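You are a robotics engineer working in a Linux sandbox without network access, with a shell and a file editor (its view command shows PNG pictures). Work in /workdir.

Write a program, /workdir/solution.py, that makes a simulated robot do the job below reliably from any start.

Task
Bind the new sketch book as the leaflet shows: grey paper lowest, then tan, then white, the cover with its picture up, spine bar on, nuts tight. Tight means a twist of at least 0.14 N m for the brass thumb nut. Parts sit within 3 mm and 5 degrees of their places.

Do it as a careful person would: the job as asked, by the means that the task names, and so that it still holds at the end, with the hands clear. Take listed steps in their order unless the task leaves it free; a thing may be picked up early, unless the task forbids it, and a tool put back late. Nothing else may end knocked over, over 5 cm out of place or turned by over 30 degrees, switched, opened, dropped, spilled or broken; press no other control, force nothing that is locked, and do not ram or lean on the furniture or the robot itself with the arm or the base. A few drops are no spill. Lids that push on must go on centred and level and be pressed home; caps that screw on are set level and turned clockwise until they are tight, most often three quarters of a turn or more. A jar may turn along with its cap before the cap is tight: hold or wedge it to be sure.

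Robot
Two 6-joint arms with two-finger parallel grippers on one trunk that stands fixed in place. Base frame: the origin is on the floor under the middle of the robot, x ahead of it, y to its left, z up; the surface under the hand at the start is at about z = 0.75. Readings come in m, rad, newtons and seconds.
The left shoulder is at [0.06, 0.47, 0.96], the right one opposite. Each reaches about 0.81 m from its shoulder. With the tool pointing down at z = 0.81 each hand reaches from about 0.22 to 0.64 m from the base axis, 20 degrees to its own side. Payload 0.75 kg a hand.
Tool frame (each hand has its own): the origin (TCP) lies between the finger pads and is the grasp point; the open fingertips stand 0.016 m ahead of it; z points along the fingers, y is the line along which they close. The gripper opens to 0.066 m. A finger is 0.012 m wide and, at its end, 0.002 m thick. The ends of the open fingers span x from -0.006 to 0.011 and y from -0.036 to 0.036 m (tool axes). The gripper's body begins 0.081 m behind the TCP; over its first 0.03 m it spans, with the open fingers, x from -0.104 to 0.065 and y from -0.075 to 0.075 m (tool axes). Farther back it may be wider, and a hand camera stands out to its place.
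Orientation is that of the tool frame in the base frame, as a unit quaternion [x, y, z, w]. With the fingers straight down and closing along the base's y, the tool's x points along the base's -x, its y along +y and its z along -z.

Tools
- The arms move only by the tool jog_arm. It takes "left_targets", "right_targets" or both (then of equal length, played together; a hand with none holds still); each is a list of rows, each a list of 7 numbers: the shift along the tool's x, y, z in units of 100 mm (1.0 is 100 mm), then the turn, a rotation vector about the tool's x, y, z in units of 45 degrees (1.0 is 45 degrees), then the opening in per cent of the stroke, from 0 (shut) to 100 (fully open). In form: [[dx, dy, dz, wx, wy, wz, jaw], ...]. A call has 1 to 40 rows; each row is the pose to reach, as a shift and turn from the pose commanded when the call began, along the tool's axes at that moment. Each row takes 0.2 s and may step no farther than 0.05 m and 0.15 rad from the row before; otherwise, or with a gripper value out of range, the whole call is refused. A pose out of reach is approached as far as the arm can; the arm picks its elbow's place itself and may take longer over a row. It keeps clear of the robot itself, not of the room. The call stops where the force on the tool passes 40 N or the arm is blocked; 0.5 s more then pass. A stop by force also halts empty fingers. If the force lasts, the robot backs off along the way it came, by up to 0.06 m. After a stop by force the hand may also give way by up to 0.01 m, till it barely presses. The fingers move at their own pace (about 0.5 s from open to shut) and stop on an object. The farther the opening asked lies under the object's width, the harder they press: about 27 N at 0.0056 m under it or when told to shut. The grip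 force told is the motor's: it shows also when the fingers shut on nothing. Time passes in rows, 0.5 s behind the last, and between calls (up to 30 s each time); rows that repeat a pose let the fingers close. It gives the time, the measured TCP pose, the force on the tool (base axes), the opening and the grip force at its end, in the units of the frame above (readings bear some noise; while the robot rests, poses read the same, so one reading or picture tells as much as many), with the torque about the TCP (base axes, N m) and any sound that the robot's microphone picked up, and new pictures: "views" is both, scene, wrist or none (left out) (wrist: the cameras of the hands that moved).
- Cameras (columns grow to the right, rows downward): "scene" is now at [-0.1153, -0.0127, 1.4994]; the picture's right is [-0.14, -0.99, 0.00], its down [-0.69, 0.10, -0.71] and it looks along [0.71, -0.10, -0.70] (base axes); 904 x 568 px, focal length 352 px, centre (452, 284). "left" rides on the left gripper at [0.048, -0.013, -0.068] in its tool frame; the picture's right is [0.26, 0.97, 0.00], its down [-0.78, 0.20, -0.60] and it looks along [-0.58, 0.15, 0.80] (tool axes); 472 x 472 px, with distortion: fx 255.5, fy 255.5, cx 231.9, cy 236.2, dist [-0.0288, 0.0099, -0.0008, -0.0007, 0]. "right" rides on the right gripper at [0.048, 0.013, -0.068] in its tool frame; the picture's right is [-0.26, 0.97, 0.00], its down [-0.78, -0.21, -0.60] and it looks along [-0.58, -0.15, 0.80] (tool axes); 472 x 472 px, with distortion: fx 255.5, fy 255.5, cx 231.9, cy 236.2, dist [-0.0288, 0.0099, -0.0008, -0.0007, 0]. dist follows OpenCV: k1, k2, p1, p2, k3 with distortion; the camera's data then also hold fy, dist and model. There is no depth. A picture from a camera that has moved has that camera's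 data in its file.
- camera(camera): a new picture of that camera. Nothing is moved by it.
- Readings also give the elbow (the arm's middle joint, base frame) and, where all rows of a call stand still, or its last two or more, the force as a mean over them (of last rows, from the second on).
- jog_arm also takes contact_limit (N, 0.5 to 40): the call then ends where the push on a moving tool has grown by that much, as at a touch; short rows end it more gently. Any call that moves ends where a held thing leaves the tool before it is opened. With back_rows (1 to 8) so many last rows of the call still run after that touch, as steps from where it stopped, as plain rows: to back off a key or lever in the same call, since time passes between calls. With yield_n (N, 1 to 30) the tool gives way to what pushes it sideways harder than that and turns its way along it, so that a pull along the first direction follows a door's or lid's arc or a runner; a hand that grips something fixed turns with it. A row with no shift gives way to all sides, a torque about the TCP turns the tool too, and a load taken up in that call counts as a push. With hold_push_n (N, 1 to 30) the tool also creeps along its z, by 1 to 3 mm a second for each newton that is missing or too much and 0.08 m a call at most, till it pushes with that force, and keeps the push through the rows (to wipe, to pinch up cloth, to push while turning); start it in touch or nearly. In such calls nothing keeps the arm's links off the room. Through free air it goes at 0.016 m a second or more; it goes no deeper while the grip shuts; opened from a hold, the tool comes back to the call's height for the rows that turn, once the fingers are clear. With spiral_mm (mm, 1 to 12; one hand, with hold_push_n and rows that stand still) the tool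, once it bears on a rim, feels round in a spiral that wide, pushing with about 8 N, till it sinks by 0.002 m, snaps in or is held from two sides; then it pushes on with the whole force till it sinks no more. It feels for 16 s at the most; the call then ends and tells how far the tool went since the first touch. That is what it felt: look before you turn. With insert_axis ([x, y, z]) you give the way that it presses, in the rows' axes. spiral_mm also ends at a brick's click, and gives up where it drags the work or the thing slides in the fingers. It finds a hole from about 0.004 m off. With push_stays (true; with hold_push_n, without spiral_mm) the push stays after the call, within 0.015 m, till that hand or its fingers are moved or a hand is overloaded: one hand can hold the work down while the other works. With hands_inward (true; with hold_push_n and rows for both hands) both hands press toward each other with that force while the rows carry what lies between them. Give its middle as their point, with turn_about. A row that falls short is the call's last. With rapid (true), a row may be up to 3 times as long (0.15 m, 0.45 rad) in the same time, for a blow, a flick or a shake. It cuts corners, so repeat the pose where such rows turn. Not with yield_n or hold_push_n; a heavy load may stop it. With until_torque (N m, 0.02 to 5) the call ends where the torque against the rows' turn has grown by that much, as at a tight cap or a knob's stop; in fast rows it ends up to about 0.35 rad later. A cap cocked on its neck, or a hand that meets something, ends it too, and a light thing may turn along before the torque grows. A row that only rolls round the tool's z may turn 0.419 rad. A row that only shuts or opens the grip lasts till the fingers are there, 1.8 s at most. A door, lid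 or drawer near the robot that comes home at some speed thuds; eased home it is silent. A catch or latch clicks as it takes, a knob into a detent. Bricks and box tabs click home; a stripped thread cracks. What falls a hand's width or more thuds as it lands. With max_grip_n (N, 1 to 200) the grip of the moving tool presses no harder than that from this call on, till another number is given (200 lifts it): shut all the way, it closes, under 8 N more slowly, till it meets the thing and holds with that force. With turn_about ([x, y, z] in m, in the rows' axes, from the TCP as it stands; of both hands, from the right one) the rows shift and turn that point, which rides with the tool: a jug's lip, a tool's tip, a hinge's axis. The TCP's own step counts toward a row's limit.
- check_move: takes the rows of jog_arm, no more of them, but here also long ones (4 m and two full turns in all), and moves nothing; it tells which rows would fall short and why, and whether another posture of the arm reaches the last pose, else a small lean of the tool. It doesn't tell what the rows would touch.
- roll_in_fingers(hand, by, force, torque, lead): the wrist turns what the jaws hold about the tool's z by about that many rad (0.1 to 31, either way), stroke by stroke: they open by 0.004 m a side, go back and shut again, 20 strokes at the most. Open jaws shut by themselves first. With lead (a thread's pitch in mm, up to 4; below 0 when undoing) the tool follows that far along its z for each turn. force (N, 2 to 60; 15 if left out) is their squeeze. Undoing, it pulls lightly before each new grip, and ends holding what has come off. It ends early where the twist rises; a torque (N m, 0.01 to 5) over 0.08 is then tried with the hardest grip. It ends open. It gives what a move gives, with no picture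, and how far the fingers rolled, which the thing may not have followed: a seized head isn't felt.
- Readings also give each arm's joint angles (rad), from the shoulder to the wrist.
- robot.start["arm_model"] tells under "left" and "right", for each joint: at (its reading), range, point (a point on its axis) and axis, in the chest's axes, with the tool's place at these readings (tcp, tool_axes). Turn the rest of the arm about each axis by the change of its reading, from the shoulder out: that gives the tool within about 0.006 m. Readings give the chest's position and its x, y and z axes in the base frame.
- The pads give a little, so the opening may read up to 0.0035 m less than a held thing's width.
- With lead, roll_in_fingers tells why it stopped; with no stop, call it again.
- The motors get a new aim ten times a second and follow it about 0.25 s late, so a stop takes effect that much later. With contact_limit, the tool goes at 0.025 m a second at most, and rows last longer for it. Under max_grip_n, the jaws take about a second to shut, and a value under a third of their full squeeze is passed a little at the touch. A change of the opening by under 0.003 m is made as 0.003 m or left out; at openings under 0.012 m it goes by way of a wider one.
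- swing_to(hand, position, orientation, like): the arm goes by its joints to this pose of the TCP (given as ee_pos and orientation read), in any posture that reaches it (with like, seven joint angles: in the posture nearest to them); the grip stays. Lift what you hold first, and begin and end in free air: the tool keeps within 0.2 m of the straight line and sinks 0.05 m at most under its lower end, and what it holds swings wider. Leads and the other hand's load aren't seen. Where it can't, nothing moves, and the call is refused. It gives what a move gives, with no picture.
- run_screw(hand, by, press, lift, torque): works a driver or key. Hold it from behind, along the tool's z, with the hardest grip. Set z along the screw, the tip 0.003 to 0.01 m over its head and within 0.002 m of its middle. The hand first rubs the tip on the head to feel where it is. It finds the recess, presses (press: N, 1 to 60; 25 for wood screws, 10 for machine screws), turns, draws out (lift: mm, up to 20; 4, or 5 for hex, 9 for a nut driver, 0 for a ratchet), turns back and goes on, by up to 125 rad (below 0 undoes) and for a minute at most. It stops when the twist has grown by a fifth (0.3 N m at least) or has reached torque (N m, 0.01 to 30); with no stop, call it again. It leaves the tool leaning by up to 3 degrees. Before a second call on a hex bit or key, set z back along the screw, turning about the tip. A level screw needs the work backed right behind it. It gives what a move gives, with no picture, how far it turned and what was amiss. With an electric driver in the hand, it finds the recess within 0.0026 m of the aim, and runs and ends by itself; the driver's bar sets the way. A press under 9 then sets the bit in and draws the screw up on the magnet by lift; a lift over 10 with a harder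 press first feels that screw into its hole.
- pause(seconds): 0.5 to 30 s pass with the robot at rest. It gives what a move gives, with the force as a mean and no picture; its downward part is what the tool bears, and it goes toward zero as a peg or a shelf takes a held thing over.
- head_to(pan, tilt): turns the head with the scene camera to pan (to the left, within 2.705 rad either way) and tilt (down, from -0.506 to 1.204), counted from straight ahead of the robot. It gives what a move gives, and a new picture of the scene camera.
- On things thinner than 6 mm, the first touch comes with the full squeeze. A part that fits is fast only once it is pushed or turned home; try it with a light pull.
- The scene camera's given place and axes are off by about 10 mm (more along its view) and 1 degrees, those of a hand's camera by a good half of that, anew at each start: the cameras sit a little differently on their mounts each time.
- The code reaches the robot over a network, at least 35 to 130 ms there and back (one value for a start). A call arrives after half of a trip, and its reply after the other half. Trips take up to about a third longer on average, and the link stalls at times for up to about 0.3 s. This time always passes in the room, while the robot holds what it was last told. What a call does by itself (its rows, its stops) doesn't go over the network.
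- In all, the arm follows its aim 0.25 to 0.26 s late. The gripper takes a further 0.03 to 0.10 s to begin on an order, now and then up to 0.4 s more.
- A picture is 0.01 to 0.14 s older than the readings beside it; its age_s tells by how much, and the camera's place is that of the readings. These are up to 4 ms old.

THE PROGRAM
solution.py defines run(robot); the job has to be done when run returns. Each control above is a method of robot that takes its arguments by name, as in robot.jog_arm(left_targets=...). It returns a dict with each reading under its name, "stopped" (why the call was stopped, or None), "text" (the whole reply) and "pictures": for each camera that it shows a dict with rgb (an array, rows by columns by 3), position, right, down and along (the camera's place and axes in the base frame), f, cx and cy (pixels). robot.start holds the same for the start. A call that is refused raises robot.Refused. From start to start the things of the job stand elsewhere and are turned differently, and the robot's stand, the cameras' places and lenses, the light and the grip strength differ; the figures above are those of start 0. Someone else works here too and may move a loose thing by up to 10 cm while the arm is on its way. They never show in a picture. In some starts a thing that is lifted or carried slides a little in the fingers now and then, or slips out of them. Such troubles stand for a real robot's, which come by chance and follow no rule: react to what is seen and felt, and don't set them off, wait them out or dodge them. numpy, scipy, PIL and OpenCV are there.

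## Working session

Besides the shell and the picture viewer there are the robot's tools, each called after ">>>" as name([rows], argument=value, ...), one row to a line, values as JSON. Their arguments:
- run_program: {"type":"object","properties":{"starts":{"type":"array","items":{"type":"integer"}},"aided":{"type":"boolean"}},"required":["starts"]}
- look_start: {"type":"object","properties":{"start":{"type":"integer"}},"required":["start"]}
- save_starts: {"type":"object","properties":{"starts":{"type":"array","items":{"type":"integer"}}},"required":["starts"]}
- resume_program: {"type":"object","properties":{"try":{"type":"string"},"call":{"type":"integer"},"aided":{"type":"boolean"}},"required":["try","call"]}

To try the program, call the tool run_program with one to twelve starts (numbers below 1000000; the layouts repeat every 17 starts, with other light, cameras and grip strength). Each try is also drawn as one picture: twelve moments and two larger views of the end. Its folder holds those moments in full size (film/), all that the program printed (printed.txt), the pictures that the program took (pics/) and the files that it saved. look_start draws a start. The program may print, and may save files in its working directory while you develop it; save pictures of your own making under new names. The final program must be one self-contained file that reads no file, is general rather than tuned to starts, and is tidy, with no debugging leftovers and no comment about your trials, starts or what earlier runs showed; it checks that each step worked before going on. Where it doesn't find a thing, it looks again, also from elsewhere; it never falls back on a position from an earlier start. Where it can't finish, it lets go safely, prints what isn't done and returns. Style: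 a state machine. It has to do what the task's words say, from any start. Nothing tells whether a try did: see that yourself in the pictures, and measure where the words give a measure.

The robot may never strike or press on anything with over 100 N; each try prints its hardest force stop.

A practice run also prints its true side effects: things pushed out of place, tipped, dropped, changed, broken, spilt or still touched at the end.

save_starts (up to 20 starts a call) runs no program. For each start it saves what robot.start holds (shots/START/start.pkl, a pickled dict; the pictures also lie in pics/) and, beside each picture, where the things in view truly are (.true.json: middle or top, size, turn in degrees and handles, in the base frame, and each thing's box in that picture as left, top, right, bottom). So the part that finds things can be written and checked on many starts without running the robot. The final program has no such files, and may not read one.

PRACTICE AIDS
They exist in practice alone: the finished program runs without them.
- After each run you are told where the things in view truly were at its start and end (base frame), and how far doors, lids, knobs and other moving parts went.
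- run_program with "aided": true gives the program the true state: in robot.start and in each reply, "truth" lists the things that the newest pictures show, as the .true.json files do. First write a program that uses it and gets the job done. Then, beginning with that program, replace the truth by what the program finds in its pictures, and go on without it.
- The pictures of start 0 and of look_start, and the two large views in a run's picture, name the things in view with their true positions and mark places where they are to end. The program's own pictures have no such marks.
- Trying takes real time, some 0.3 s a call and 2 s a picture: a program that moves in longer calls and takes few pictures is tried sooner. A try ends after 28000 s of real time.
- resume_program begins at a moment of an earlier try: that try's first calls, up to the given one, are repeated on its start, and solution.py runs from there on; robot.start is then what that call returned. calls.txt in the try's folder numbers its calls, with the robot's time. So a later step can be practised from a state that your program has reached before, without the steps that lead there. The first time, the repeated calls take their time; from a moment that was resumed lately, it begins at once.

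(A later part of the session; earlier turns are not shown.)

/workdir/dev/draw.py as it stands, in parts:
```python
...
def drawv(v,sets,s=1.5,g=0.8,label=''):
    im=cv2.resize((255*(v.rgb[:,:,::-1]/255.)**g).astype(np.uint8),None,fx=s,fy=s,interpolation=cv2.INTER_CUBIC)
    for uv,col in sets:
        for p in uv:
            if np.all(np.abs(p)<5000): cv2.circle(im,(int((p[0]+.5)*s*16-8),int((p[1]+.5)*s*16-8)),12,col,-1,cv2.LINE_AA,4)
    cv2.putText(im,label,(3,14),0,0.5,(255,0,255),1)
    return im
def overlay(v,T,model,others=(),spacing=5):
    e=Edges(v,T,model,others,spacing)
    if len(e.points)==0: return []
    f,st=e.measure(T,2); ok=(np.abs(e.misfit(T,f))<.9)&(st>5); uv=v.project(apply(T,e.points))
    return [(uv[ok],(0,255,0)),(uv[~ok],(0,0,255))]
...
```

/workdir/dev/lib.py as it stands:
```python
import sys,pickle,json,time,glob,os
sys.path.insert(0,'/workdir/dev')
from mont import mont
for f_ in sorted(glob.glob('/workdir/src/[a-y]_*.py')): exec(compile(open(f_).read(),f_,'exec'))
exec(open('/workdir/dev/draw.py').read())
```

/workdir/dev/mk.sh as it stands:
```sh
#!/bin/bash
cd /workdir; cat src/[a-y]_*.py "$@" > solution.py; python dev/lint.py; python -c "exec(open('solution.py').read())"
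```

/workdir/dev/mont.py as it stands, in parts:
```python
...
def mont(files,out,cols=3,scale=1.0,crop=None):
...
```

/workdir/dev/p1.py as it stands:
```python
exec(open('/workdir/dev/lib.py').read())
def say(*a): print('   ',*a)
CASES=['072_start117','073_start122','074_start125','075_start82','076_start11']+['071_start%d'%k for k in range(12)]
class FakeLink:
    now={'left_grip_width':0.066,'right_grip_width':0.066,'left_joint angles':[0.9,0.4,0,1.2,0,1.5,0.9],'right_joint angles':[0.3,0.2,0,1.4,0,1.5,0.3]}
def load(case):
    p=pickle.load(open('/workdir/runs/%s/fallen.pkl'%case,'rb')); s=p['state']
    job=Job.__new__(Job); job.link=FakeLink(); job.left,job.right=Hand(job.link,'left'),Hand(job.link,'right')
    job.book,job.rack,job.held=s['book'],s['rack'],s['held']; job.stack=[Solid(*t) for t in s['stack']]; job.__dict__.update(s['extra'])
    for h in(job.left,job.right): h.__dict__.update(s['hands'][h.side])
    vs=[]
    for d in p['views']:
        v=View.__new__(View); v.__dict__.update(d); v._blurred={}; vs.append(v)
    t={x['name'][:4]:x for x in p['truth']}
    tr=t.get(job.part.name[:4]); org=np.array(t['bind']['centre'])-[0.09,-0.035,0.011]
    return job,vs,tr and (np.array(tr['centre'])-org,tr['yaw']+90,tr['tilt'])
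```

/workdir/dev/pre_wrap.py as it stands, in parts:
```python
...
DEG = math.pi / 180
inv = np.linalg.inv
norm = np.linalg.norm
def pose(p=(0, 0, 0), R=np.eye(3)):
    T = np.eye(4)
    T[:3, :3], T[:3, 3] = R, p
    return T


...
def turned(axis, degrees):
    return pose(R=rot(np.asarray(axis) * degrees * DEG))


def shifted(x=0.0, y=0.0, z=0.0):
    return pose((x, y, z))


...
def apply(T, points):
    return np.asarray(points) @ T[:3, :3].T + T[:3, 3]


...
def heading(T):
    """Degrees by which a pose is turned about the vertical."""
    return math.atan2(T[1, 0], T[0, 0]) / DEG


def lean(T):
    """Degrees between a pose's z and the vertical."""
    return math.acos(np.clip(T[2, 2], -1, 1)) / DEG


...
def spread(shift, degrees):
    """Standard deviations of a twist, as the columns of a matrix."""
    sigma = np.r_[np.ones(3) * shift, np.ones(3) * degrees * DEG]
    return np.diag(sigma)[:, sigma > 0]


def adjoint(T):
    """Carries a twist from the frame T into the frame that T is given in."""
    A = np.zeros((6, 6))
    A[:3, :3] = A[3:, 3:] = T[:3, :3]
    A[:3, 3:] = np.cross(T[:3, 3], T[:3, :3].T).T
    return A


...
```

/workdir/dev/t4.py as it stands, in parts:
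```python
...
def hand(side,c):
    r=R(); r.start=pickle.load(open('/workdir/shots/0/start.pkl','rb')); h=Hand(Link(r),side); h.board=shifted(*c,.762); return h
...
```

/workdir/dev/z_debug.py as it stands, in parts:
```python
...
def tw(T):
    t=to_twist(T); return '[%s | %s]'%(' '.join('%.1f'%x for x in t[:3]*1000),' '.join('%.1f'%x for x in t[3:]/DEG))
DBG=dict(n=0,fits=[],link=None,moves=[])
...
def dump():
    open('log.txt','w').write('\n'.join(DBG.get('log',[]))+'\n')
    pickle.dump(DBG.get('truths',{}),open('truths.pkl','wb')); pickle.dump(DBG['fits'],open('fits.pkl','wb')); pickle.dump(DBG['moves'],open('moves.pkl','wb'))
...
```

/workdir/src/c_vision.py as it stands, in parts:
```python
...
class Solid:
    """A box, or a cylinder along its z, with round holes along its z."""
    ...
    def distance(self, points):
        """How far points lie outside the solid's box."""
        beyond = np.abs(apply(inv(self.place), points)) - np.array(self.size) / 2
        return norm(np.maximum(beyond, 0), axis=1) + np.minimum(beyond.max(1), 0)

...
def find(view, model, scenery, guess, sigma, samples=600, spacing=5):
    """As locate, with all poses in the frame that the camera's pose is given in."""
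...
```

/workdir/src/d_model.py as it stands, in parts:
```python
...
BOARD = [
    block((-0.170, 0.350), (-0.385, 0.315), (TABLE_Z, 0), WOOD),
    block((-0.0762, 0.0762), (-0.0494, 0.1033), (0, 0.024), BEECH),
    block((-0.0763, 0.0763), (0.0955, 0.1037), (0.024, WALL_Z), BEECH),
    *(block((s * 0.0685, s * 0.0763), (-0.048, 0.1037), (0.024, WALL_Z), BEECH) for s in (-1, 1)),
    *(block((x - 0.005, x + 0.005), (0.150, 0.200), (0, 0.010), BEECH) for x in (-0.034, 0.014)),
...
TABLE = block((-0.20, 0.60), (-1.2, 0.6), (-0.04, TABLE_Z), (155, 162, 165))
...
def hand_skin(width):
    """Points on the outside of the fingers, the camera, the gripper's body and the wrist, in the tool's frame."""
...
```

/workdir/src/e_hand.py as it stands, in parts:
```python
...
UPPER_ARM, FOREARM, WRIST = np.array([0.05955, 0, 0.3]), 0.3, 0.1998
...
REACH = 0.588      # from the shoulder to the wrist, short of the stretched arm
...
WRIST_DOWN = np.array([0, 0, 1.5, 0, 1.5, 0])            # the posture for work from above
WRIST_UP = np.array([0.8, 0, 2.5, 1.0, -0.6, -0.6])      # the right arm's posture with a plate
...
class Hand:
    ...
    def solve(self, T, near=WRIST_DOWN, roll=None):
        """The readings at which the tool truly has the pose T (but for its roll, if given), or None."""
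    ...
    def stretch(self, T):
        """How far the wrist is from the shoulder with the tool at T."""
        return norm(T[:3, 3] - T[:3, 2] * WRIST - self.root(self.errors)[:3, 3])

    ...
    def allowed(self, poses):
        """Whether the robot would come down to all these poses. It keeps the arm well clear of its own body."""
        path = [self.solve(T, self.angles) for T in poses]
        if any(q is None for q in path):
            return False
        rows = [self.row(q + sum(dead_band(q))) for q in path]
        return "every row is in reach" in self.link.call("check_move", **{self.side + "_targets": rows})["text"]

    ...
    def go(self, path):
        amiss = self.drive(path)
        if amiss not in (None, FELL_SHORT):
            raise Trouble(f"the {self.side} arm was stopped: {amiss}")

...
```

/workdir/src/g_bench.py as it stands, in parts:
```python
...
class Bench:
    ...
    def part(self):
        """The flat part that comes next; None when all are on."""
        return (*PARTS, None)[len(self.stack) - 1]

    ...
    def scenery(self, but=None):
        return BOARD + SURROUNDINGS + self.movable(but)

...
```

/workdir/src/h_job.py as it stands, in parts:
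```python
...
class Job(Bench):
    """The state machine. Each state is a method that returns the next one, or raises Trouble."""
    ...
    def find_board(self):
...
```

```bash
cd /workdir && cat dev/draw.py dev/mont.py && cat > dev/p3.py <<'E'
exec(open('/workdir/dev/p1.py').read())
ims=[]
for case in CASES[:5]+['071_start3']:
    job,vs,tr=load(case)
    print(case,job.part.name,tr[0].round(3),tr[1:],list(job.rack))
    for v in (vs[0],vs[2],vs[3]): ims.append(v.rgb[...,::-1].copy())
mont(ims,'/workdir/v/a.png',6)
E
python dev/p3.py; python -c "
import cv2; im=cv2.imread('/workdir/v/a.png'); print(im.shape); cv2.imwrite('/workdir/v/a.png',cv2.resize(im,None,fx=0.65,fy=0.65,interpolation=cv2.INTER_AREA))"
```

```text
np.set_printoptions(precision=4,suppress=True,linewidth=170)
def drawv(v,sets,s=1.5,g=0.8,label=''):
    im=cv2.resize((255*(v.rgb[:,:,::-1]/255.)**g).astype(np.uint8),None,fx=s,fy=s,interpolation=cv2.INTER_CUBIC)
    for uv,col in sets:
        for p in uv:
            if np.all(np.abs(p)<5000): cv2.circle(im,(int((p[0]+.5)*s*16-8),int((p[1]+.5)*s*16-8)),12,col,-1,cv2.LINE_AA,4)
    cv2.putText(im,label,(3,14),0,0.5,(255,0,255),1)
    return im
def overlay(v,T,model,others=(),spacing=5):
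    e=Edges(v,T,model,others,spacing)
    if len(e.points)==0: return []
    f,st=e.measure(T,2); ok=(np.abs(e.misfit(T,f))<.9)&(st>5); uv=v.project(apply(T,e.points))
    return [(uv[ok],(0,255,0)),(uv[~ok],(0,0,255))]
def tw(T):
    t=to_twist(T); return '[%s mm %s deg]'%(' '.join('%.1f'%x for x in t[:3]*1000),' '.join('%.1f'%x for x in t[3:]/DEG))
import sys,cv2,numpy as np,os
def mont(files,out,cols=3,scale=1.0,crop=None):
    ims=[]
    for f in files:
        im=cv2.imread(f) if isinstance(f,str) else f
        if crop: im=im[crop[1]:crop[3],crop[0]:crop[2]]
        im=cv2.resize(im,None,fx=scale,fy=scale,interpolation=cv2.INTER_CUBIC)
        if isinstance(f,str): cv2.putText(im,os.path.basename(f),(3,14),0,0.5,(255,0,255),1)
        ims.append(im)
    H=max(i.shape[0] for i in ims);W=max(i.shape[1] for i in ims)
    ims=[cv2.copyMakeBorder(i,0,H-i.shape[0],0,W-i.shape[1],0) for i in ims]
    while len(ims)%cols: ims.append(ims[0]*0)
    cv2.imwrite(out,np.vstack([np.hstack(ims[i:i+cols]) for i in range(0,len(ims),cols)]))
if __name__=='__main__':
    mont(sys.argv[4:],sys.argv[1],int(sys.argv[2]),float(sys.argv[3]))
072_start117 grey paper [-0.083 -0.129  0.075] (-7.0, 40) ['tan paper', 'white paper', 'front cover']
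073_start122 front cover [-0.091 -0.122  0.03 ] (18.0, 24) []
074_start125 white paper [-0.09  -0.182  0.021] (-26.0, 16) ['front cover']
075_start82 front cover [-0.059 -0.124  0.042] (-22.0, 3) []
076_start11 tan paper [-0.086 -0.093  0.029] (-11.0, 16) ['white paper', 'front cover']
071_start3 front cover [-0.103 -0.112  0.028] (213.0, 158) []
(1416, 2832, 3)
```

View /workdir/v/a.png

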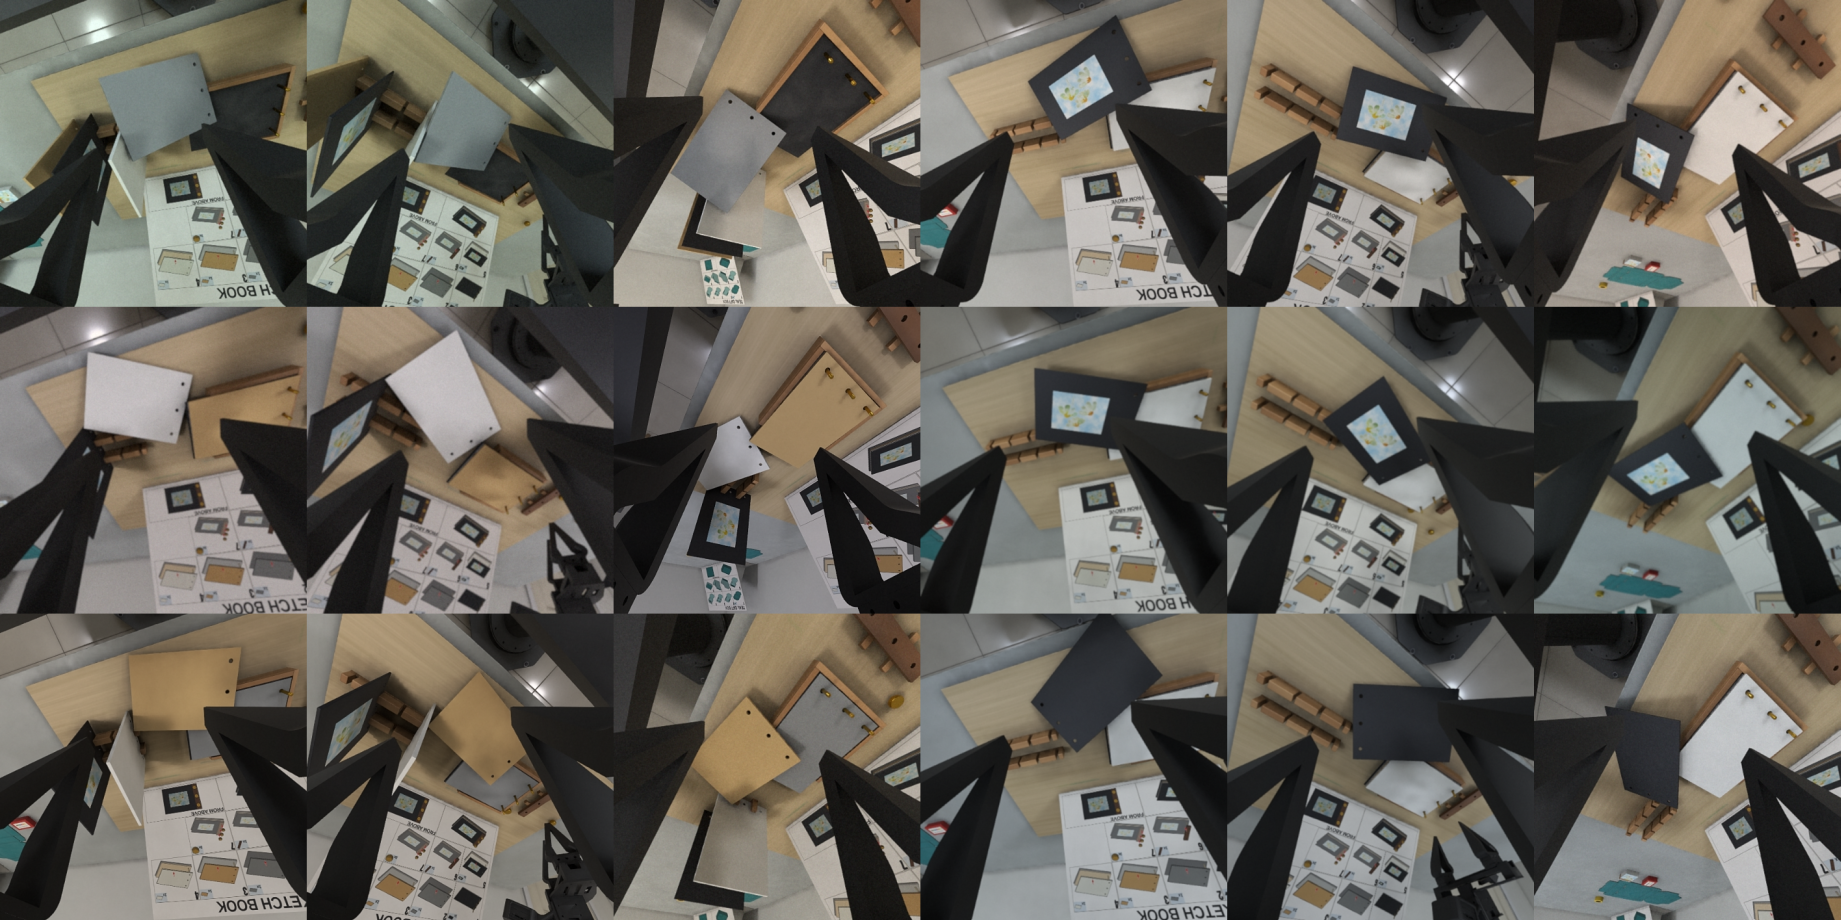

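```bash
cd /workdir && cat > dev/x17.py <<'E'
def run(robot):
    job=Job(robot); DBG['link']=job.link; DBG['show']=()
    job.find_board(); hand=job.right
    print('board',tw(hand.board))
    hand.opening=0.03
    hand.go([hand.solve(shifted(-0.14,-0.25,0.15)@turned(Z,27)@turned(Y,20)@pose(R=np.c_[Y,Z,X]),WRIST_UP)])
    for flip in (0,180):
      for y in (-0.10,-0.16,-0.22):
        for yaw in (10,27,45,60):
            out=''
            for pitch in (0,10,20,30,40):
                T=shifted(-0.195,y,0.002)@turned(Z,yaw)@turned(Y,pitch)@pose(R=np.c_[Y,Z,X])@turned(Z,flip)
                q=hand.solve(T,hand.angles); pts=apply(T,hand_skin(0.024))
                room=min(s.distance(pts).min() for s in job.scenery())
                out+='  %d:%s %s %3.0f'%(pitch,'q' if q is not None else '-', ''.join('A' if hand.allowed([U]) else '.' for U in (T,T@shifted(z=-0.04))),room*1000)
            print(flip,y,yaw,out, None if q is None else q.round(1))
E
dev/mk.sh dev/z_debug.py dev/x17.py
```

```text
(no output)
```

>>> run_program(starts=[0,3])

```text
start 0: the program ran to its end; ended at 25 s after 197 calls; force stops 0; side effects: sb tan is still touched; picture: runs/077_start0/film.png
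truly, at the start (base frame, m): back cover with posts middle [0.475, -0.045, 0.804], turned -90.0 degrees; grey paper block middle [0.465, -0.295, 0.86], turned 161.0 degrees; tan paper block middle [0.465, -0.385, 0.86], turned 139.0 degrees; white paper block middle [0.465, -0.25, 0.86], turned 147.0 degrees; front cover with daisies middle [0.465, -0.338, 0.863], turned 90.0 degrees; spine bar middle [0.465, 0.13, 0.776], turned -90.0 degrees; brass thumb nut middle [0.543, 0.226, 0.769], turned 48.0 degrees; brass thumb nut middle [0.502, 0.076, 0.769], turned -131.0 degrees; brass thumb nut middle [0.317, 0.269, 0.769], turned 124.0 degrees; binding drawing board middle [0.565, -0.08, 0.773], turned -90.0 degrees; leaflet middle [0.722, -0.08, 0.895], turned -90.0 degrees
truly, at the end (base frame, m): back cover with posts middle [0.464, 0.043, 0.804], turned -96.0 degrees; grey paper block middle [0.428, -0.201, 0.861], turned 84.0 degrees; tan paper block middle [0.418, -0.29, 0.861], turned 87.0 degrees; white paper block middle [0.432, -0.159, 0.86], turned 154.0 degrees; front cover with daisies middle [0.423, -0.248, 0.862], turned 149.0 degrees; spine bar middle [0.473, 0.218, 0.776], turned -96.0 degrees; brass thumb nut middle [0.561, 0.306, 0.769], turned 42.0 degrees; brass thumb nut middle [0.504, 0.161, 0.769], turned -137.0 degrees; brass thumb nut middle [0.341, 0.373, 0.769], turned 118.0 degrees; binding drawing board middle [0.55, -0.001, 0.773], turned -96.0 degrees
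 -0.1 27   0:q ..  -6  10:q ..  -5  20:q ..  -5  30:q ..  -6  40:q ..  -6 [ 1.2  0.5  2.4  0.8 -0.7  1.4]
0 -0.1 45   0:- .. -13  10:q .. -12  20:q ..  -5  30:q A.  -5  40:q A.  -6 [ 1.   0.5  2.5  0.2 -0.8  1.5]
0 -0.1 60   0:- .. -13  10:q .. -12  20:q ..  -5  30:q AA  -5  40:q AA  -6 [ 0.8  0.5  2.5 -0.2 -0.8  1.6]
0 -0.16 10   0:q ..  -6  10:q ..  -5  20:q ..  -5  30:q ..  -6  40:q ..  -7 [ 1.2  0.5  2.5  1.1 -0.8  1.4]
0 -0.16 27   0:- ..  -6  10:q ..  -5  20:q ..  -5  30:q ..  -6  40:q A.  -6 [ 1.1  0.5  2.6  0.6 -0.9  1.6]
0 -0.16 45   0:- .. -13  10:- .. -12  20:q ..  -5  30:q A.  -5  40:q A.  -6 [ 0.8  0.5  2.7  0.  -0.9  1.6]
0 -0.16 60   0:- .. -13  10:q .. -12  20:q ..  -5  30:q AA  -5  40:q AA  -6 [ 0.6  0.5  2.6 -0.4 -0.9  1.6]
0 -0.22 10   0:q ..  -6  10:q ..  -5  20:q ..  -5  30:q ..  -6  40:q ..  -7 [ 1.1  0.5  2.7  0.9 -0.9  1.6]
0 -0.22 27   0:- ..  -6  10:- ..  -5  20:q ..  -5  30:q ..  -6  40:q A.  -6 [ 0.9  0.5  2.8  0.4 -1.   1.6]
0 -0.22 45   0:- .. -13  10:- .. -12  20:q ..  -5  30:q ..  -5  40:q A.  -6 [ 0.6  0.5  2.8 -0.2 -1.   1.5]
0 -0.22 60   0:- .. -13  10:q .. -12  20:q ..  -5  30:q A.  -5  40:q AA  -6 [ 0.3  0.5  2.7 -0.7 -1.   1.5]
180 -0.1 10   0:q ..  -6  10:q ..  -6  20:q ..  -5  30:q ..  -6  40:q ..  -7 [ 1.3  0.6  2.3  1.3 -0.8 -1.9]
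180 -0.1 27   0:q ..  -8  10:q ..  -6  20:q ..  -5  30:q ..  -6  40:q ..  -7 [ 1.2  0.5  2.4  0.8 -0.7 -1.7]
180 -0.1 45   0:- .. -11  10:q ..  -8  20:q ..  -6  30:q ..  -6  40:q ..  -7 [ 1.   0.5  2.5  0.2 -0.8 -1.6]
180 -0.1 60   0:- .. -12  10:q ..  -9  20:q ..  -6  30:q ..  -6  40:q ..  -7 [ 0.8  0.5  2.5 -0.2 -0.8 -1.5]
180 -0.16 10   0:q ..  -6  10:q ..  -6  20:q ..  -5  30:q ..  -6  40:q ..  -7 [ 1.2  0.5  2.5  1.1 -0.8 -1.7]
180 -0.16 27   0:- ..  -8  10:q ..  -6  20:q ..  -5  30:q ..  -6  40:q ..  -7 [ 1.1  0.5  2.6  0.6 -0.9 -1.6]
180 -0.16 45   0:- .. -11  10:- ..  -8  20:q ..  -6  30:q ..  -6  40:q ..  -7 [ 0.8  0.5  2.7  0.  -0.9 -1.6]
180 -0.16 60   0:- .. -12  10:q ..  -9  20:q ..  -6  30:q ..  -6  40:q ..  -7 [ 0.6  0.5  2.6 -0.4 -0.9 -1.6]
180 -0.22 10   0:q ..  -6  10:q ..  -6  20:q ..  -5  30:q ..  -6  40:q ..  -7 [ 1.1  0.5  2.7  0.9 -0.9 -1.5]
180 -0.22 27   0:- ..  -8  10:- ..  -6  20:q ..  -5  30:q ..  -6  40:q ..  -7 [ 0.9  0.5  2.8  0.4 -1.  -1.5]
180 -0.22 45   0:- .. -11  10:- ..  -8  20:q ..  -6  30:q ..  -6  40:q ..  -7 [ 0.6  0.5  2.8 -0.2 -1.  -1.6]
180 -0.22 60   0:- .. -12  10:q ..  -9  20:q ..  -6  30:q ..  -6  40:q ..  -7 [ 0.3  0.5  2.7 -0.7 -1.  -1.7]

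start 3: the program ran to its end; ended at 42 s after 233 calls; force stops 0; side effects: none; picture: runs/077_start3/film.png
truly, at the start (base frame, m): back cover with posts middle [0.475, 0.055, 0.804], turned -90.0 degrees; grey paper block middle [0.465, -0.195, 0.86], turned 164.0 degrees; tan paper block middle [0.465, -0.285, 0.86], turned 144.0 degrees; white paper block middle [0.465, -0.15, 0.86], turned 151.0 degrees; front cover with daisies middle [0.465, -0.238, 0.863], turned 90.0 degrees; spine bar middle [0.465, 0.23, 0.776], turned -90.0 degrees; brass thumb nut middle [0.35, 0.334, 0.769], turned -21.0 degrees; brass thumb nut middle [0.342, 0.218, 0.769], turned -161.0 degrees; brass thumb nut middle [0.311, 0.311, 0.769], turned -99.0 degrees; binding drawing board middle [0.565, 0.02, 0.773], turned -90.0 degrees; leaflet middle [0.722, 0.02, 0.895], turned -90.0 degrees
truly, at the end (base frame, m): back cover with posts middle [0.477, 0.14, 0.804], turned -94.0 degrees; grey paper block middle [0.45, -0.108, 0.86], turned 86.0 degrees; tan paper block middle [0.444, -0.201, 0.861], turned -94.0 degrees; white paper block middle [0.453, -0.063, 0.86], turned -95.0 degrees; front cover with daisies middle [0.447, -0.156, 0.862], turned -94.0 degrees; spine bar middle [0.479, 0.315, 0.776], turned -94.0 degrees; brass thumb nut middle [0.371, 0.427, 0.769], turned -25.0 degrees; brass thumb nut middle [0.355, 0.312, 0.769], turned -165.0 degrees; brass thumb nut middle [0.331, 0.407, 0.769], turned -102.0 degrees; binding drawing board middle [0.564, 0.099, 0.773], turned -94.0 degrees
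 -0.1 27   0:q ..  -6  10:q ..  -5  20:q ..  -5  30:q ..  -6  40:q ..  -6 [ 1.3  0.7  2.   1.3 -0.6  1. ]
0 -0.1 45   0:q .. -13  10:q .. -12  20:q ..  -5  30:q ..  -5  40:q A.  -6 [ 1.2  0.6  2.1  0.7 -0.5  1.3]
0 -0.1 60   0:q .. -13  10:q .. -12  20:q ..  -5  30:q AA  -5  40:q AA  -6 [ 1.1  0.6  2.2  0.1 -0.5  1.5]
0 -0.16 10   0:q ..  -6  10:q ..  -5  20:q ..  -5  30:q ..  -6  40:q ..  -7 [ 1.4  0.6  2.1  1.6 -0.8  1. ]
0 -0.16 27   0:q ..  -6  10:q ..  -5  20:q ..  -5  30:q ..  -6  40:q ..  -6 [ 1.3  0.6  2.2  1.1 -0.7  1.2]
0 -0.16 45   0:q .. -13  10:q .. -12  20:q ..  -5  30:q ..  -5  40:q A.  -6 [ 1.1  0.6  2.3  0.5 -0.6  1.4]
0 -0.16 60   0:q .. -13  10:q .. -12  20:q ..  -5  30:q AA  -5  40:q AA  -6 [ 1.   0.6  2.4 -0.1 -0.6  1.6]
0 -0.22 10   0:q ..  -6  10:q ..  -5  20:q ..  -5  30:q ..  -6  40:q ..  -7 [ 1.3  0.6  2.3  1.4 -0.8  1.2]
0 -0.22 27   0:q ..  -6  10:q ..  -5  20:q ..  -5  30:q ..  -6  40:q ..  -6 [ 1.2  0.5  2.4  0.8 -0.8  1.4]
0 -0.22 45   0:- .. -13  10:q .. -12  20:q ..  -5  30:q ..  -5  40:q A.  -6 [ 1.   0.5  2.5  0.3 -0.8  1.5]
0 -0.22 60   0:- .. -13  10:q .. -12  20:q ..  -5  30:q AA  -5  40:q AA  -6 [ 0.9  0.5  2.5 -0.2 -0.8  1.6]
180 -0.1 10   0:q ..  -6  10:q ..  -6  20:q ..  -5  30:q ..  -6  40:q ..  -7 [ 1.4  0.7  1.8  1.7 -0.8 -2.3]
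180 -0.1 27   0:q ..  -8  10:q ..  -6  20:q ..  -5  30:q ..  -6  40:q ..  -7 [ 1.3  0.7  2.   1.3 -0.6 -2.2]
180 -0.1 45   0:q .. -11  10:q ..  -8  20:q ..  -6  30:q ..  -6  40:q ..  -7 [ 1.2  0.6  2.1  0.7 -0.5 -1.9]
180 -0.1 60   0:q .. -12  10:q ..  -9  20:q ..  -6  30:q ..  -6  40:q ..  -7 [ 1.1  0.6  2.2  0.1 -0.5 -1.6]
180 -0.16 10   0:q ..  -6  10:q ..  -6  20:q ..  -5  30:q ..  -6  40:q ..  -7 [ 1.4  0.6  2.1  1.6 -0.8 -2.1]
180 -0.16 27   0:q ..  -8  10:q ..  -6  20:q ..  -5  30:q ..  -6  40:q ..  -7 [ 1.3  0.6  2.2  1.1 -0.7 -1.9]
180 -0.16 45   0:q .. -11  10:q ..  -8  20:q ..  -6  30:q ..  -6  40:q ..  -7 [ 1.1  0.6  2.3  0.5 -0.6 -1.7]
180 -0.16 60   0:q .. -12  10:q ..  -9  20:q ..  -6  30:q ..  -6  40:q ..  -7 [ 1.   0.6  2.4 -0.1 -0.6 -1.5]
180 -0.22 10   0:q ..  -6  10:q ..  -6  20:q ..  -5  30:q ..  -6  40:q ..  -7 [ 1.3  0.6  2.3  1.4 -0.8 -1.9]
180 -0.22 27   0:q ..  -8  10:q ..  -6  20:q ..  -5  30:q ..  -6  40:q ..  -7 [ 1.2  0.5  2.4  0.8 -0.8 -1.7]
180 -0.22 45   0:- .. -11  10:q ..  -8  20:q ..  -6  30:q ..  -6  40:q ..  -7 [ 1.   0.5  2.5  0.3 -0.8 -1.6]
180 -0.22 60   0:- .. -12  10:q ..  -9  20:q ..  -6  30:q ..  -6  40:q ..  -7 [ 0.9  0.5  2.5 -0.2 -0.8 -1.5]
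```

```bash
cd /workdir && cat > dev/p4.py <<'E'
exec(open('/workdir/dev/p1.py').read())
from multiprocessing import Pool
def spot(view,scenery,part):
    fits=[]
    for yaw,flip in itertools.product(range(0,360,45),(0,)):
        guess=shifted(-0.07,-0.13,0.035)@turned(Y,-12)@turned(Z,yaw)
        sigma=adjoint(turned(Z,-yaw))@spread([0.03,0.035,0.012],[10,12,15])
        s=part.solid; s=Solid(np.eye(4),s.size,s.colour,holes=s.holes)
        fits.append(find(view,[s],scenery,guess,sigma,20000))
    return sorted(fits,key=lambda f:-f.merit)
def one(case):
    job,vs,tr=load(case); out=[]; txt='%s %s %s'%(case,job.part.name,tr)
    for v in (vs[0],vs[2]):
        t=time.time(); fits=spot(v,BOARD+[TABLE],job.part)
        f=fits[0]; s=job.part.solid; s=Solid(np.eye(4),s.size,s.colour,holes=s.holes)
        txt+='\n    %s yaw %.0f lean %.0f  %s n %d err %.0f t %.0f'%((f.place[:3,3]*1000).round(),heading(f.place),lean(f.place),[round(g.share,2) for g in fits[:4]],f.count,norm(f.place[:3,3]-tr[0])*1000,time.time()-t)
        out.append(drawv(v,overlay(v,inv(v.pose)@f.place,[s]),s=0.62,label=case))
    return txt,out
if __name__=='__main__':
    ims=[]
    with Pool(os.cpu_count()) as p:
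        for t,o in p.map(one,CASES): print(t); ims+=o
    mont(ims,'/workdir/v/a.png',6)
E
nproc; OMP_NUM_THREADS=1 python dev/p4.py
```

```text
2
072_start117 grey paper (array([-0.083, -0.129,  0.075]), -7.0, 40)
    [ -83. -129.   75.] yaw 7 lean 40  [np.float64(0.81), np.float64(0.71), np.float64(0.69), np.float64(0.51)] n 125 err 1 t 5
    [ -50. -145.   51.] yaw -90 lean 10  [np.float64(0.54), np.float64(0.51), np.float64(0.52), np.float64(0.48)] n 71 err 44 t 6
073_start122 front cover (array([-0.091, -0.122,  0.03 ]), 18.0, 24)
    [ -91. -123.   29.] yaw 18 lean 25  [np.float64(0.86), np.float64(0.85), np.float64(0.8), np.float64(0.8)] n 116 err 2 t 5
    [ -91. -123.   29.] yaw 18 lean 25  [np.float64(0.91), np.float64(0.91), np.float64(0.73), np.float64(0.73)] n 86 err 2 t 6
074_start125 white paper (array([-0.09 , -0.182,  0.021]), -26.0, 16)
    [ -90. -182.   23.] yaw -26 lean 16  [np.float64(0.89), np.float64(0.89), np.float64(0.76), np.float64(0.76)] n 118 err 2 t 5
    [ -90. -183.   22.] yaw -26 lean 16  [np.float64(0.91), np.float64(0.91), np.float64(0.71), np.float64(0.71)] n 122 err 1 t 6
075_start82 front cover (array([-0.059, -0.124,  0.042]), -22.0, 3)
    [ -59. -125.   40.] yaw -21 lean 4  [np.float64(0.9), np.float64(0.9), np.float64(0.81), np.float64(0.81)] n 122 err 3 t 6
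    [ -58. -124.   41.] yaw -22 lean 4  [np.float64(0.89), np.float64(0.89), np.float64(0.79), np.float64(0.79)] n 128 err 1 t 6
076_start11 tan paper (array([-0.086, -0.093,  0.029]), -11.0, 16)
    [-86. -94.  29.] yaw -12 lean 17  [np.float64(0.98), np.float64(0.99), np.float64(0.69), np.float64(0.69)] n 114 err 1 t 5
    [-86. -93.  29.] yaw -12 lean 16  [np.float64(0.99), np.float64(0.99), np.float64(0.99), np.float64(0.68)] n 112 err 0 t 6
071_start0 tan paper (array([-0.047, -0.08 ,  0.035]), 211.0, 180)
    [-47. -80.  35.] yaw -149 lean 0  [np.float64(0.95), np.float64(0.94), np.float64(0.68), np.float64(0.68)] n 145 err 0 t 6
    [-47. -80.  35.] yaw -149 lean 1  [np.float64(0.95), np.float64(0.95), np.float64(0.71), np.float64(0.71)] n 93 err 0 t 6
071_start1 grey paper (array([-0.14 , -0.195,  0.065]), 250.0, 100)
    [-8. -5. 54.] yaw -1 lean 12  [np.float64(0.64), np.float64(0.55), np.float64(0.23), np.float64(0.21)] n 93 err 231 t 5
    [-4. -5. 35.] yaw -1 lean 1  [np.float64(0.6), np.float64(0.57), np.float64(0.53), np.float64(0.51)] n 71 err 235 t 5
071_start2 white paper (array([-0.138, -0.084,  0.003]), 190.0, 180)
    [-138.  -85.    3.] yaw -170 lean 0  [np.float64(0.98), np.float64(0.99), np.float64(0.98), np.float64(0.77)] n 120 err 1 t 5
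    [-139.  -85.    3.] yaw -170 lean 1  [np.float64(0.92), np.float64(0.91), np.float64(0.86), np.float64(0.85)] n 103 err 1 t 5
071_start3 front cover (array([-0.103, -0.112,  0.028]), 213.0, 158)
    [-103. -112.   27.] yaw -147 lean 22  [np.float64(0.89), np.float64(0.89), np.float64(0.7), np.float64(0.7)] n 118 err 1 t 6
    [-103. -112.   27.] yaw -147 lean 23  [np.float64(0.87), np.float64(0.87), np.float64(0.81), np.float64(0.82)] n 101 err 1 t 6
071_start4 front cover (array([-0.102, -0.139,  0.026]), 212.0, 160)
    [-102. -140.   24.] yaw -147 lean 20  [np.float64(0.83), np.float64(0.83), np.float64(0.83), np.float64(0.66)] n 111 err 2 t 6
    [-102. -140.   25.] yaw -147 lean 20  [np.float64(0.9), np.float64(0.9), np.float64(0.77), np.float64(0.77)] n 115 err 1 t 6
071_start5 tan paper (array([-0.05 , -0.058,  0.035]), 173.0, 180)
    [-50. -58.  34.] yaw 174 lean 1  [np.float64(0.97), np.float64(0.98), np.float64(0.77), np.float64(0.77)] n 145 err 1 t 5
    [-50. -58.  35.] yaw 173 lean 0  [np.float64(0.87), np.float64(0.88), np.float64(0.71), np.float64(0.69)] n 118 err 0 t 6
071_start6 tan paper (array([ 0.097, -0.22 ,  0.064]), 45.0, 75)
    [ -78. -164.   32.] yaw -90 lean 6  [np.float64(0.33), np.float64(0.32), np.float64(0.34), np.float64(0.33)] n 36 err 187 t 5
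    [-107. -170.   45.] yaw -180 lean 11  [np.float64(0.38), np.float64(0.4), np.float64(0.36), np.float64(0.35)] n 48 err 210 t 6
071_start7 grey paper (array([-0.07 , -0.097,  0.029]), 201.0, 156)
    [-70. -97.  30.] yaw -159 lean 24  [np.float64(0.99), np.float64(0.99), np.float64(0.76), np.float64(0.76)] n 123 err 1 t 6
    [-70. -97.  31.] yaw -159 lean 22  [np.float64(0.96), np.float64(0.93), np.float64(0.91), np.float64(0.9)] n 101 err 2 t 6
071_start8 grey paper (array([-0.029, -0.082,  0.031]), -17.0, 5)
    [-30. -83.  41.] yaw -18 lean 9  [np.float64(0.71), np.float64(0.7), np.float64(0.66), np.float64(0.65)] n 94 err 10 t 5
    [-29. -82.  31.] yaw -17 lean 5  [np.float64(0.71), np.float64(0.72), np.float64(0.62), np.float64(0.56)] n 108 err 0 t 6
071_start9 front cover (array([-0.058, -0.05 ,  0.044]), 178.0, 180)
    [-58. -50.  43.] yaw 178 lean 1  [np.float64(0.99), np.float64(0.99), np.float64(0.99), np.float64(0.85)] n 152 err 1 t 5
    [-58. -51.  42.] yaw -2 lean 0  [np.float64(0.87), np.float64(0.87), np.float64(0.79), np.float64(0.79)] n 94 err 2 t 5
071_start10 front cover (array([-0.044, -0.061,  0.044]), 178.0, 180)
    [-44. -62.  43.] yaw 178 lean 0  [np.float64(0.97), np.float64(0.99), np.float64(0.98), np.float64(0.86)] n 145 err 1 t 5
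    [-44. -61.  43.] yaw 178 lean 0  [np.float64(0.96), np.float64(0.96), np.float64(0.87), np.float64(0.87)] n 120 err 1 t 5
071_start11 grey paper (array([-0.126, -0.126,  0.018]), -13.0, 18)
    [-126. -126.   18.] yaw -15 lean 19  [np.float64(0.86), np.float64(0.86), np.float64(0.86), np.float64(0.62)] n 112 err 0 t 5
    [-126. -126.   18.] yaw -15 lean 18  [np.float64(0.81), np.float64(0.59), np.float64(0.55), np.float64(0.33)] n 108 err 0 t 6
```

```bash
cd /workdir && cat > dev/p5.py <<'E'
exec(open('/workdir/dev/p4.py').read().split("def one")[0])
def one(case):
    job,vs,tr=load(case)
    fits=[spot(v,BOARD+[TABLE],job.part)[0] for v in (vs[0],vs[2])]
    f=min(fits,key=lambda f:norm(f.place[:3,3]-tr[0]))
    return case,(f.place if norm(f.place[:3,3]-tr[0])<0.005 else None)
if __name__=='__main__':
    with Pool(2) as p: pickle.dump(dict(p.map(one,CASES)),open('/workdir/dev/fallen_poses.pkl','wb'))
E
OMP_NUM_THREADS=1 python dev/p5.py
cat > dev/p6.py <<'E'
exec(open('/workdir/dev/p1.py').read())
P=pickle.load(open('/workdir/dev/fallen_poses.pkl','rb'))
for case,T in P.items():
    if T is None: continue
    job,vs,tr=load(case); hand=job.right; part=job.part; a,b,t=np.array(part.size)/2
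    if abs(heading(T))>90: T=T@turned(Z,180)
    scen=job.scenery(); plate=Solid(T,part.size,part.colour)
    print(case,part.name,(T[:3,3]*1000).round(),'yaw %.0f'%heading(T),'corners z',(apply(T,[[-a,-b,0],[-a,b,0],[a,-b,0],[a,b,0]])[:,2]*1000).round(),'board y %.3f'%hand.board[1,3])
    for name,ang,half,length in (('near',0,a,b),('right',90,b,a),('far',180,a,b),('left',270,b,a)):
        ok=[]
        for s,yaw,pitch,flip in itertools.product(np.arange(-length+0.015,length-0.01,0.02),range(-45,46,15),range(0,51,10),(0,180)):
            w=0.012+0.022*math.sin(pitch*DEG)
            G=T@turned(Z,ang)@shifted(-half,s,0)@turned(Z,yaw)@turned(Y,pitch)@pose(R=np.c_[Y,Z,X])@shifted(0,w/2-t-0.003,0.006)@turned(Z,flip)
            if hand.stretch(G)>REACH: continue
            wrist=apply(hand.board,G[:3,3]-G[:3,2]*WRIST)
            if wrist[0]<0.2: continue
            qs=[hand.solve(G,n) for n in (WRIST_UP,WRIST_DOWN)]
            if all(q is None for q in qs): continue
            pts=np.vstack([apply(U,hand_skin(w)) for U in (G,G@shifted(z=-0.035))])
            if all(s_.distance(pts).min()>0.001 for s_ in scen): ok.append((pitch,abs(yaw),yaw,round(s*1000),flip))
        if ok: print('    ',name,len(ok),sorted(ok)[:3],'s',min(o[3] for o in ok),max(o[3] for o in ok))
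E
time python dev/p6.py
```

```text
072_start117 grey paper [ -83. -129.   75.] yaw 7 corners z [ 99.   3. 148.  52.] board y -0.092
     right 67 [(0, 15, -15, 50, 180), (0, 30, -30, 30, 180), (10, 0, 0, 50, 180)] s -11 50
     far 170 [(10, 15, -15, -18, 0), (10, 15, -15, 2, 0), (10, 30, -30, -58, 0)] s -78 62
073_start122 front cover [ -91. -123.   29.] yaw 18 corners z [ 1.  1. 57. 58.] board y 0.056
     right 36 [(20, 45, 45, -53, 180), (30, 30, 30, -53, 180), (30, 45, 45, -53, 180)] s -53 8
     far 60 [(30, 45, -45, 0, 0), (30, 45, -45, 20, 0), (30, 45, -45, 20, 180)] s 0 80
     left 7 [(50, 30, 30, -12, 0), (50, 30, 30, -12, 180), (50, 30, 30, 8, 0)] s -12 28
074_start125 white paper [ -90. -183.   22.] yaw -26 corners z [ 5.  4. 40. 39.] board y -0.106
     right 20 [(30, 0, 0, -50, 0), (30, 0, 0, -31, 0), (30, 0, 0, -31, 180)] s -50 9
     far 61 [(30, 0, 0, -78, 0), (30, 0, 0, -58, 0), (30, 0, 0, -38, 0)] s -78 -38
     left 2 [(50, 45, -45, 50, 0), (50, 45, -45, 50, 180)] s 50 50
075_start82 front cover [ -58. -124.   41.] yaw -22 corners z [38. 48. 34. 44.] board y 0.061
     near 325 [(20, 0, 0, 0, 0), (20, 0, 0, 0, 180), (20, 0, 0, 20, 0)] s -80 80
     right 186 [(20, 30, -30, 48, 0), (20, 30, -30, 48, 180), (20, 45, -45, 8, 0)] s -32 48
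     far 15 [(40, 30, -30, 0, 180), (50, 15, -15, 20, 0), (50, 15, -15, 20, 180)] s -20 20
076_start11 tan paper [-86. -93.  29.] yaw -12 corners z [ 2. 21. 36. 55.] board y 0.058
     right 3 [(50, 15, -15, -11, 180), (50, 30, -30, -11, 180), (50, 45, -45, -11, 180)] s -11 -11
     far 5 [(40, 0, 0, 2, 0), (50, 0, 0, 2, 0), (50, 15, 15, 2, 0)] s 2 22
071_start0 tan paper [-47. -80.  35.] yaw 31 corners z [35. 36. 34. 34.] board y -0.060
     near 232 [(20, 0, 0, 22, 0), (20, 0, 0, 22, 180), (20, 0, 0, 42, 0)] s -78 82
     left 73 [(20, 15, 15, -50, 0), (20, 15, 15, -50, 180), (20, 30, 30, -31, 0)] s -50 9
071_start2 white paper [-139.  -85.    3.] yaw 10 corners z [1. 2. 3. 4.] board y 0.020
     near 37 [(30, 30, 30, 82, 0), (30, 45, 45, 62, 0), (30, 45, 45, 82, 0)] s 42 82
071_start3 front cover [-103. -112.   27.] yaw 33 corners z [ 1.  1. 53. 53.] board y 0.058
     right 35 [(30, 15, 15, -53, 0), (30, 30, 30, -53, 0), (30, 30, 30, -53, 180)] s -53 -32
     far 8 [(50, 30, -30, 80, 0), (50, 30, -30, 80, 180), (50, 45, -45, 40, 0)] s 40 80
     left 9 [(50, 0, 0, -12, 0), (50, 0, 0, 8, 0), (50, 0, 0, 8, 180)] s -12 48
071_start4 front cover [-102. -140.   25.] yaw 33 corners z [ 5. -1. 51. 44.] board y -0.003
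     right 33 [(30, 15, 15, -53, 0), (30, 15, 15, -53, 180), (30, 30, 30, -53, 0)] s -53 28
     far 93 [(30, 45, -45, 0, 0), (30, 45, -45, 20, 0), (30, 45, -45, 20, 180)] s -80 80
     left 53 [(30, 0, 0, -12, 0), (30, 0, 0, 8, 0), (30, 0, 0, 8, 180)] s -12 48
071_start5 tan paper [-50. -58.  35.] yaw -7 corners z [35. 35. 35. 35.] board y 0.060
     near 225 [(20, 30, -30, -38, 0), (20, 30, -30, -38, 180), (30, 30, -30, -78, 0)] s -78 82
     right 4 [(30, 45, -45, 30, 180), (30, 45, -45, 50, 180), (40, 45, -45, 50, 180)] s 30 50
071_start7 grey paper [-70. -97.  30.] yaw 21 corners z [ 3.  4. 55. 56.] board y 0.065
     far 2 [(50, 45, -45, -18, 0), (50, 45, -45, 2, 0)] s -18 2
     left 3 [(50, 45, 45, -11, 0), (50, 45, 45, -11, 180), (50, 45, 45, 9, 180)] s -11 9
071_start8 grey paper [-29. -82.  31.] yaw -17 corners z [24. 40. 22. 38.] board y -0.009
     near 173 [(30, 0, 0, -18, 0), (30, 0, 0, -18, 180), (30, 0, 0, 2, 0)] s -78 22
     right 7 [(30, 45, -45, 50, 0), (30, 45, -45, 50, 180), (40, 30, -30, 50, 180)] s 30 50
071_start9 front cover [-58. -50.  43.] yaw -2 corners z [41. 44. 42. 45.] board y -0.039
     near 142 [(30, 45, -45, -40, 0), (30, 45, -45, -40, 180), (30, 45, -45, -20, 0)] s -80 80
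     right 198 [(30, 0, 0, 28, 0), (30, 0, 0, 28, 180), (30, 0, 0, 48, 0)] s -53 48
     far 23 [(30, 45, -45, 80, 180), (40, 15, -15, 60, 0), (40, 15, -15, 60, 180)] s 60 80
     left 2 [(50, 45, 45, -53, 0), (50, 45, 45, -53, 180)] s -53 -53
071_start10 front cover [-44. -61.  43.] yaw -2 corners z [43. 44. 43. 44.] board y 0.007
     near 234 [(20, 45, -45, -80, 0), (20, 45, -45, -80, 180), (20, 45, -45, -60, 0)] s -80 80
     right 212 [(20, 0, 0, 48, 0), (20, 0, 0, 48, 180), (20, 15, -15, 8, 0)] s -53 48
     far 18 [(20, 45, -45, 60, 180), (20, 45, -45, 80, 180), (30, 45, -45, 60, 180)] s 60 80
071_start11 grey paper [-126. -126.   18.] yaw -15 corners z [-9.  5. 31. 45.] board y 0.057
     right 2 [(50, 0, 0, -31, 180), (50, 15, -15, -31, 180)] s -31 -31
     far 13 [(30, 0, 0, -38, 0), (30, 15, 15, -18, 0), (40, 0, 0, -38, 0)] s -38 2
real	1m18.668s
user	1m18.778s
sys	0m0.052s
```

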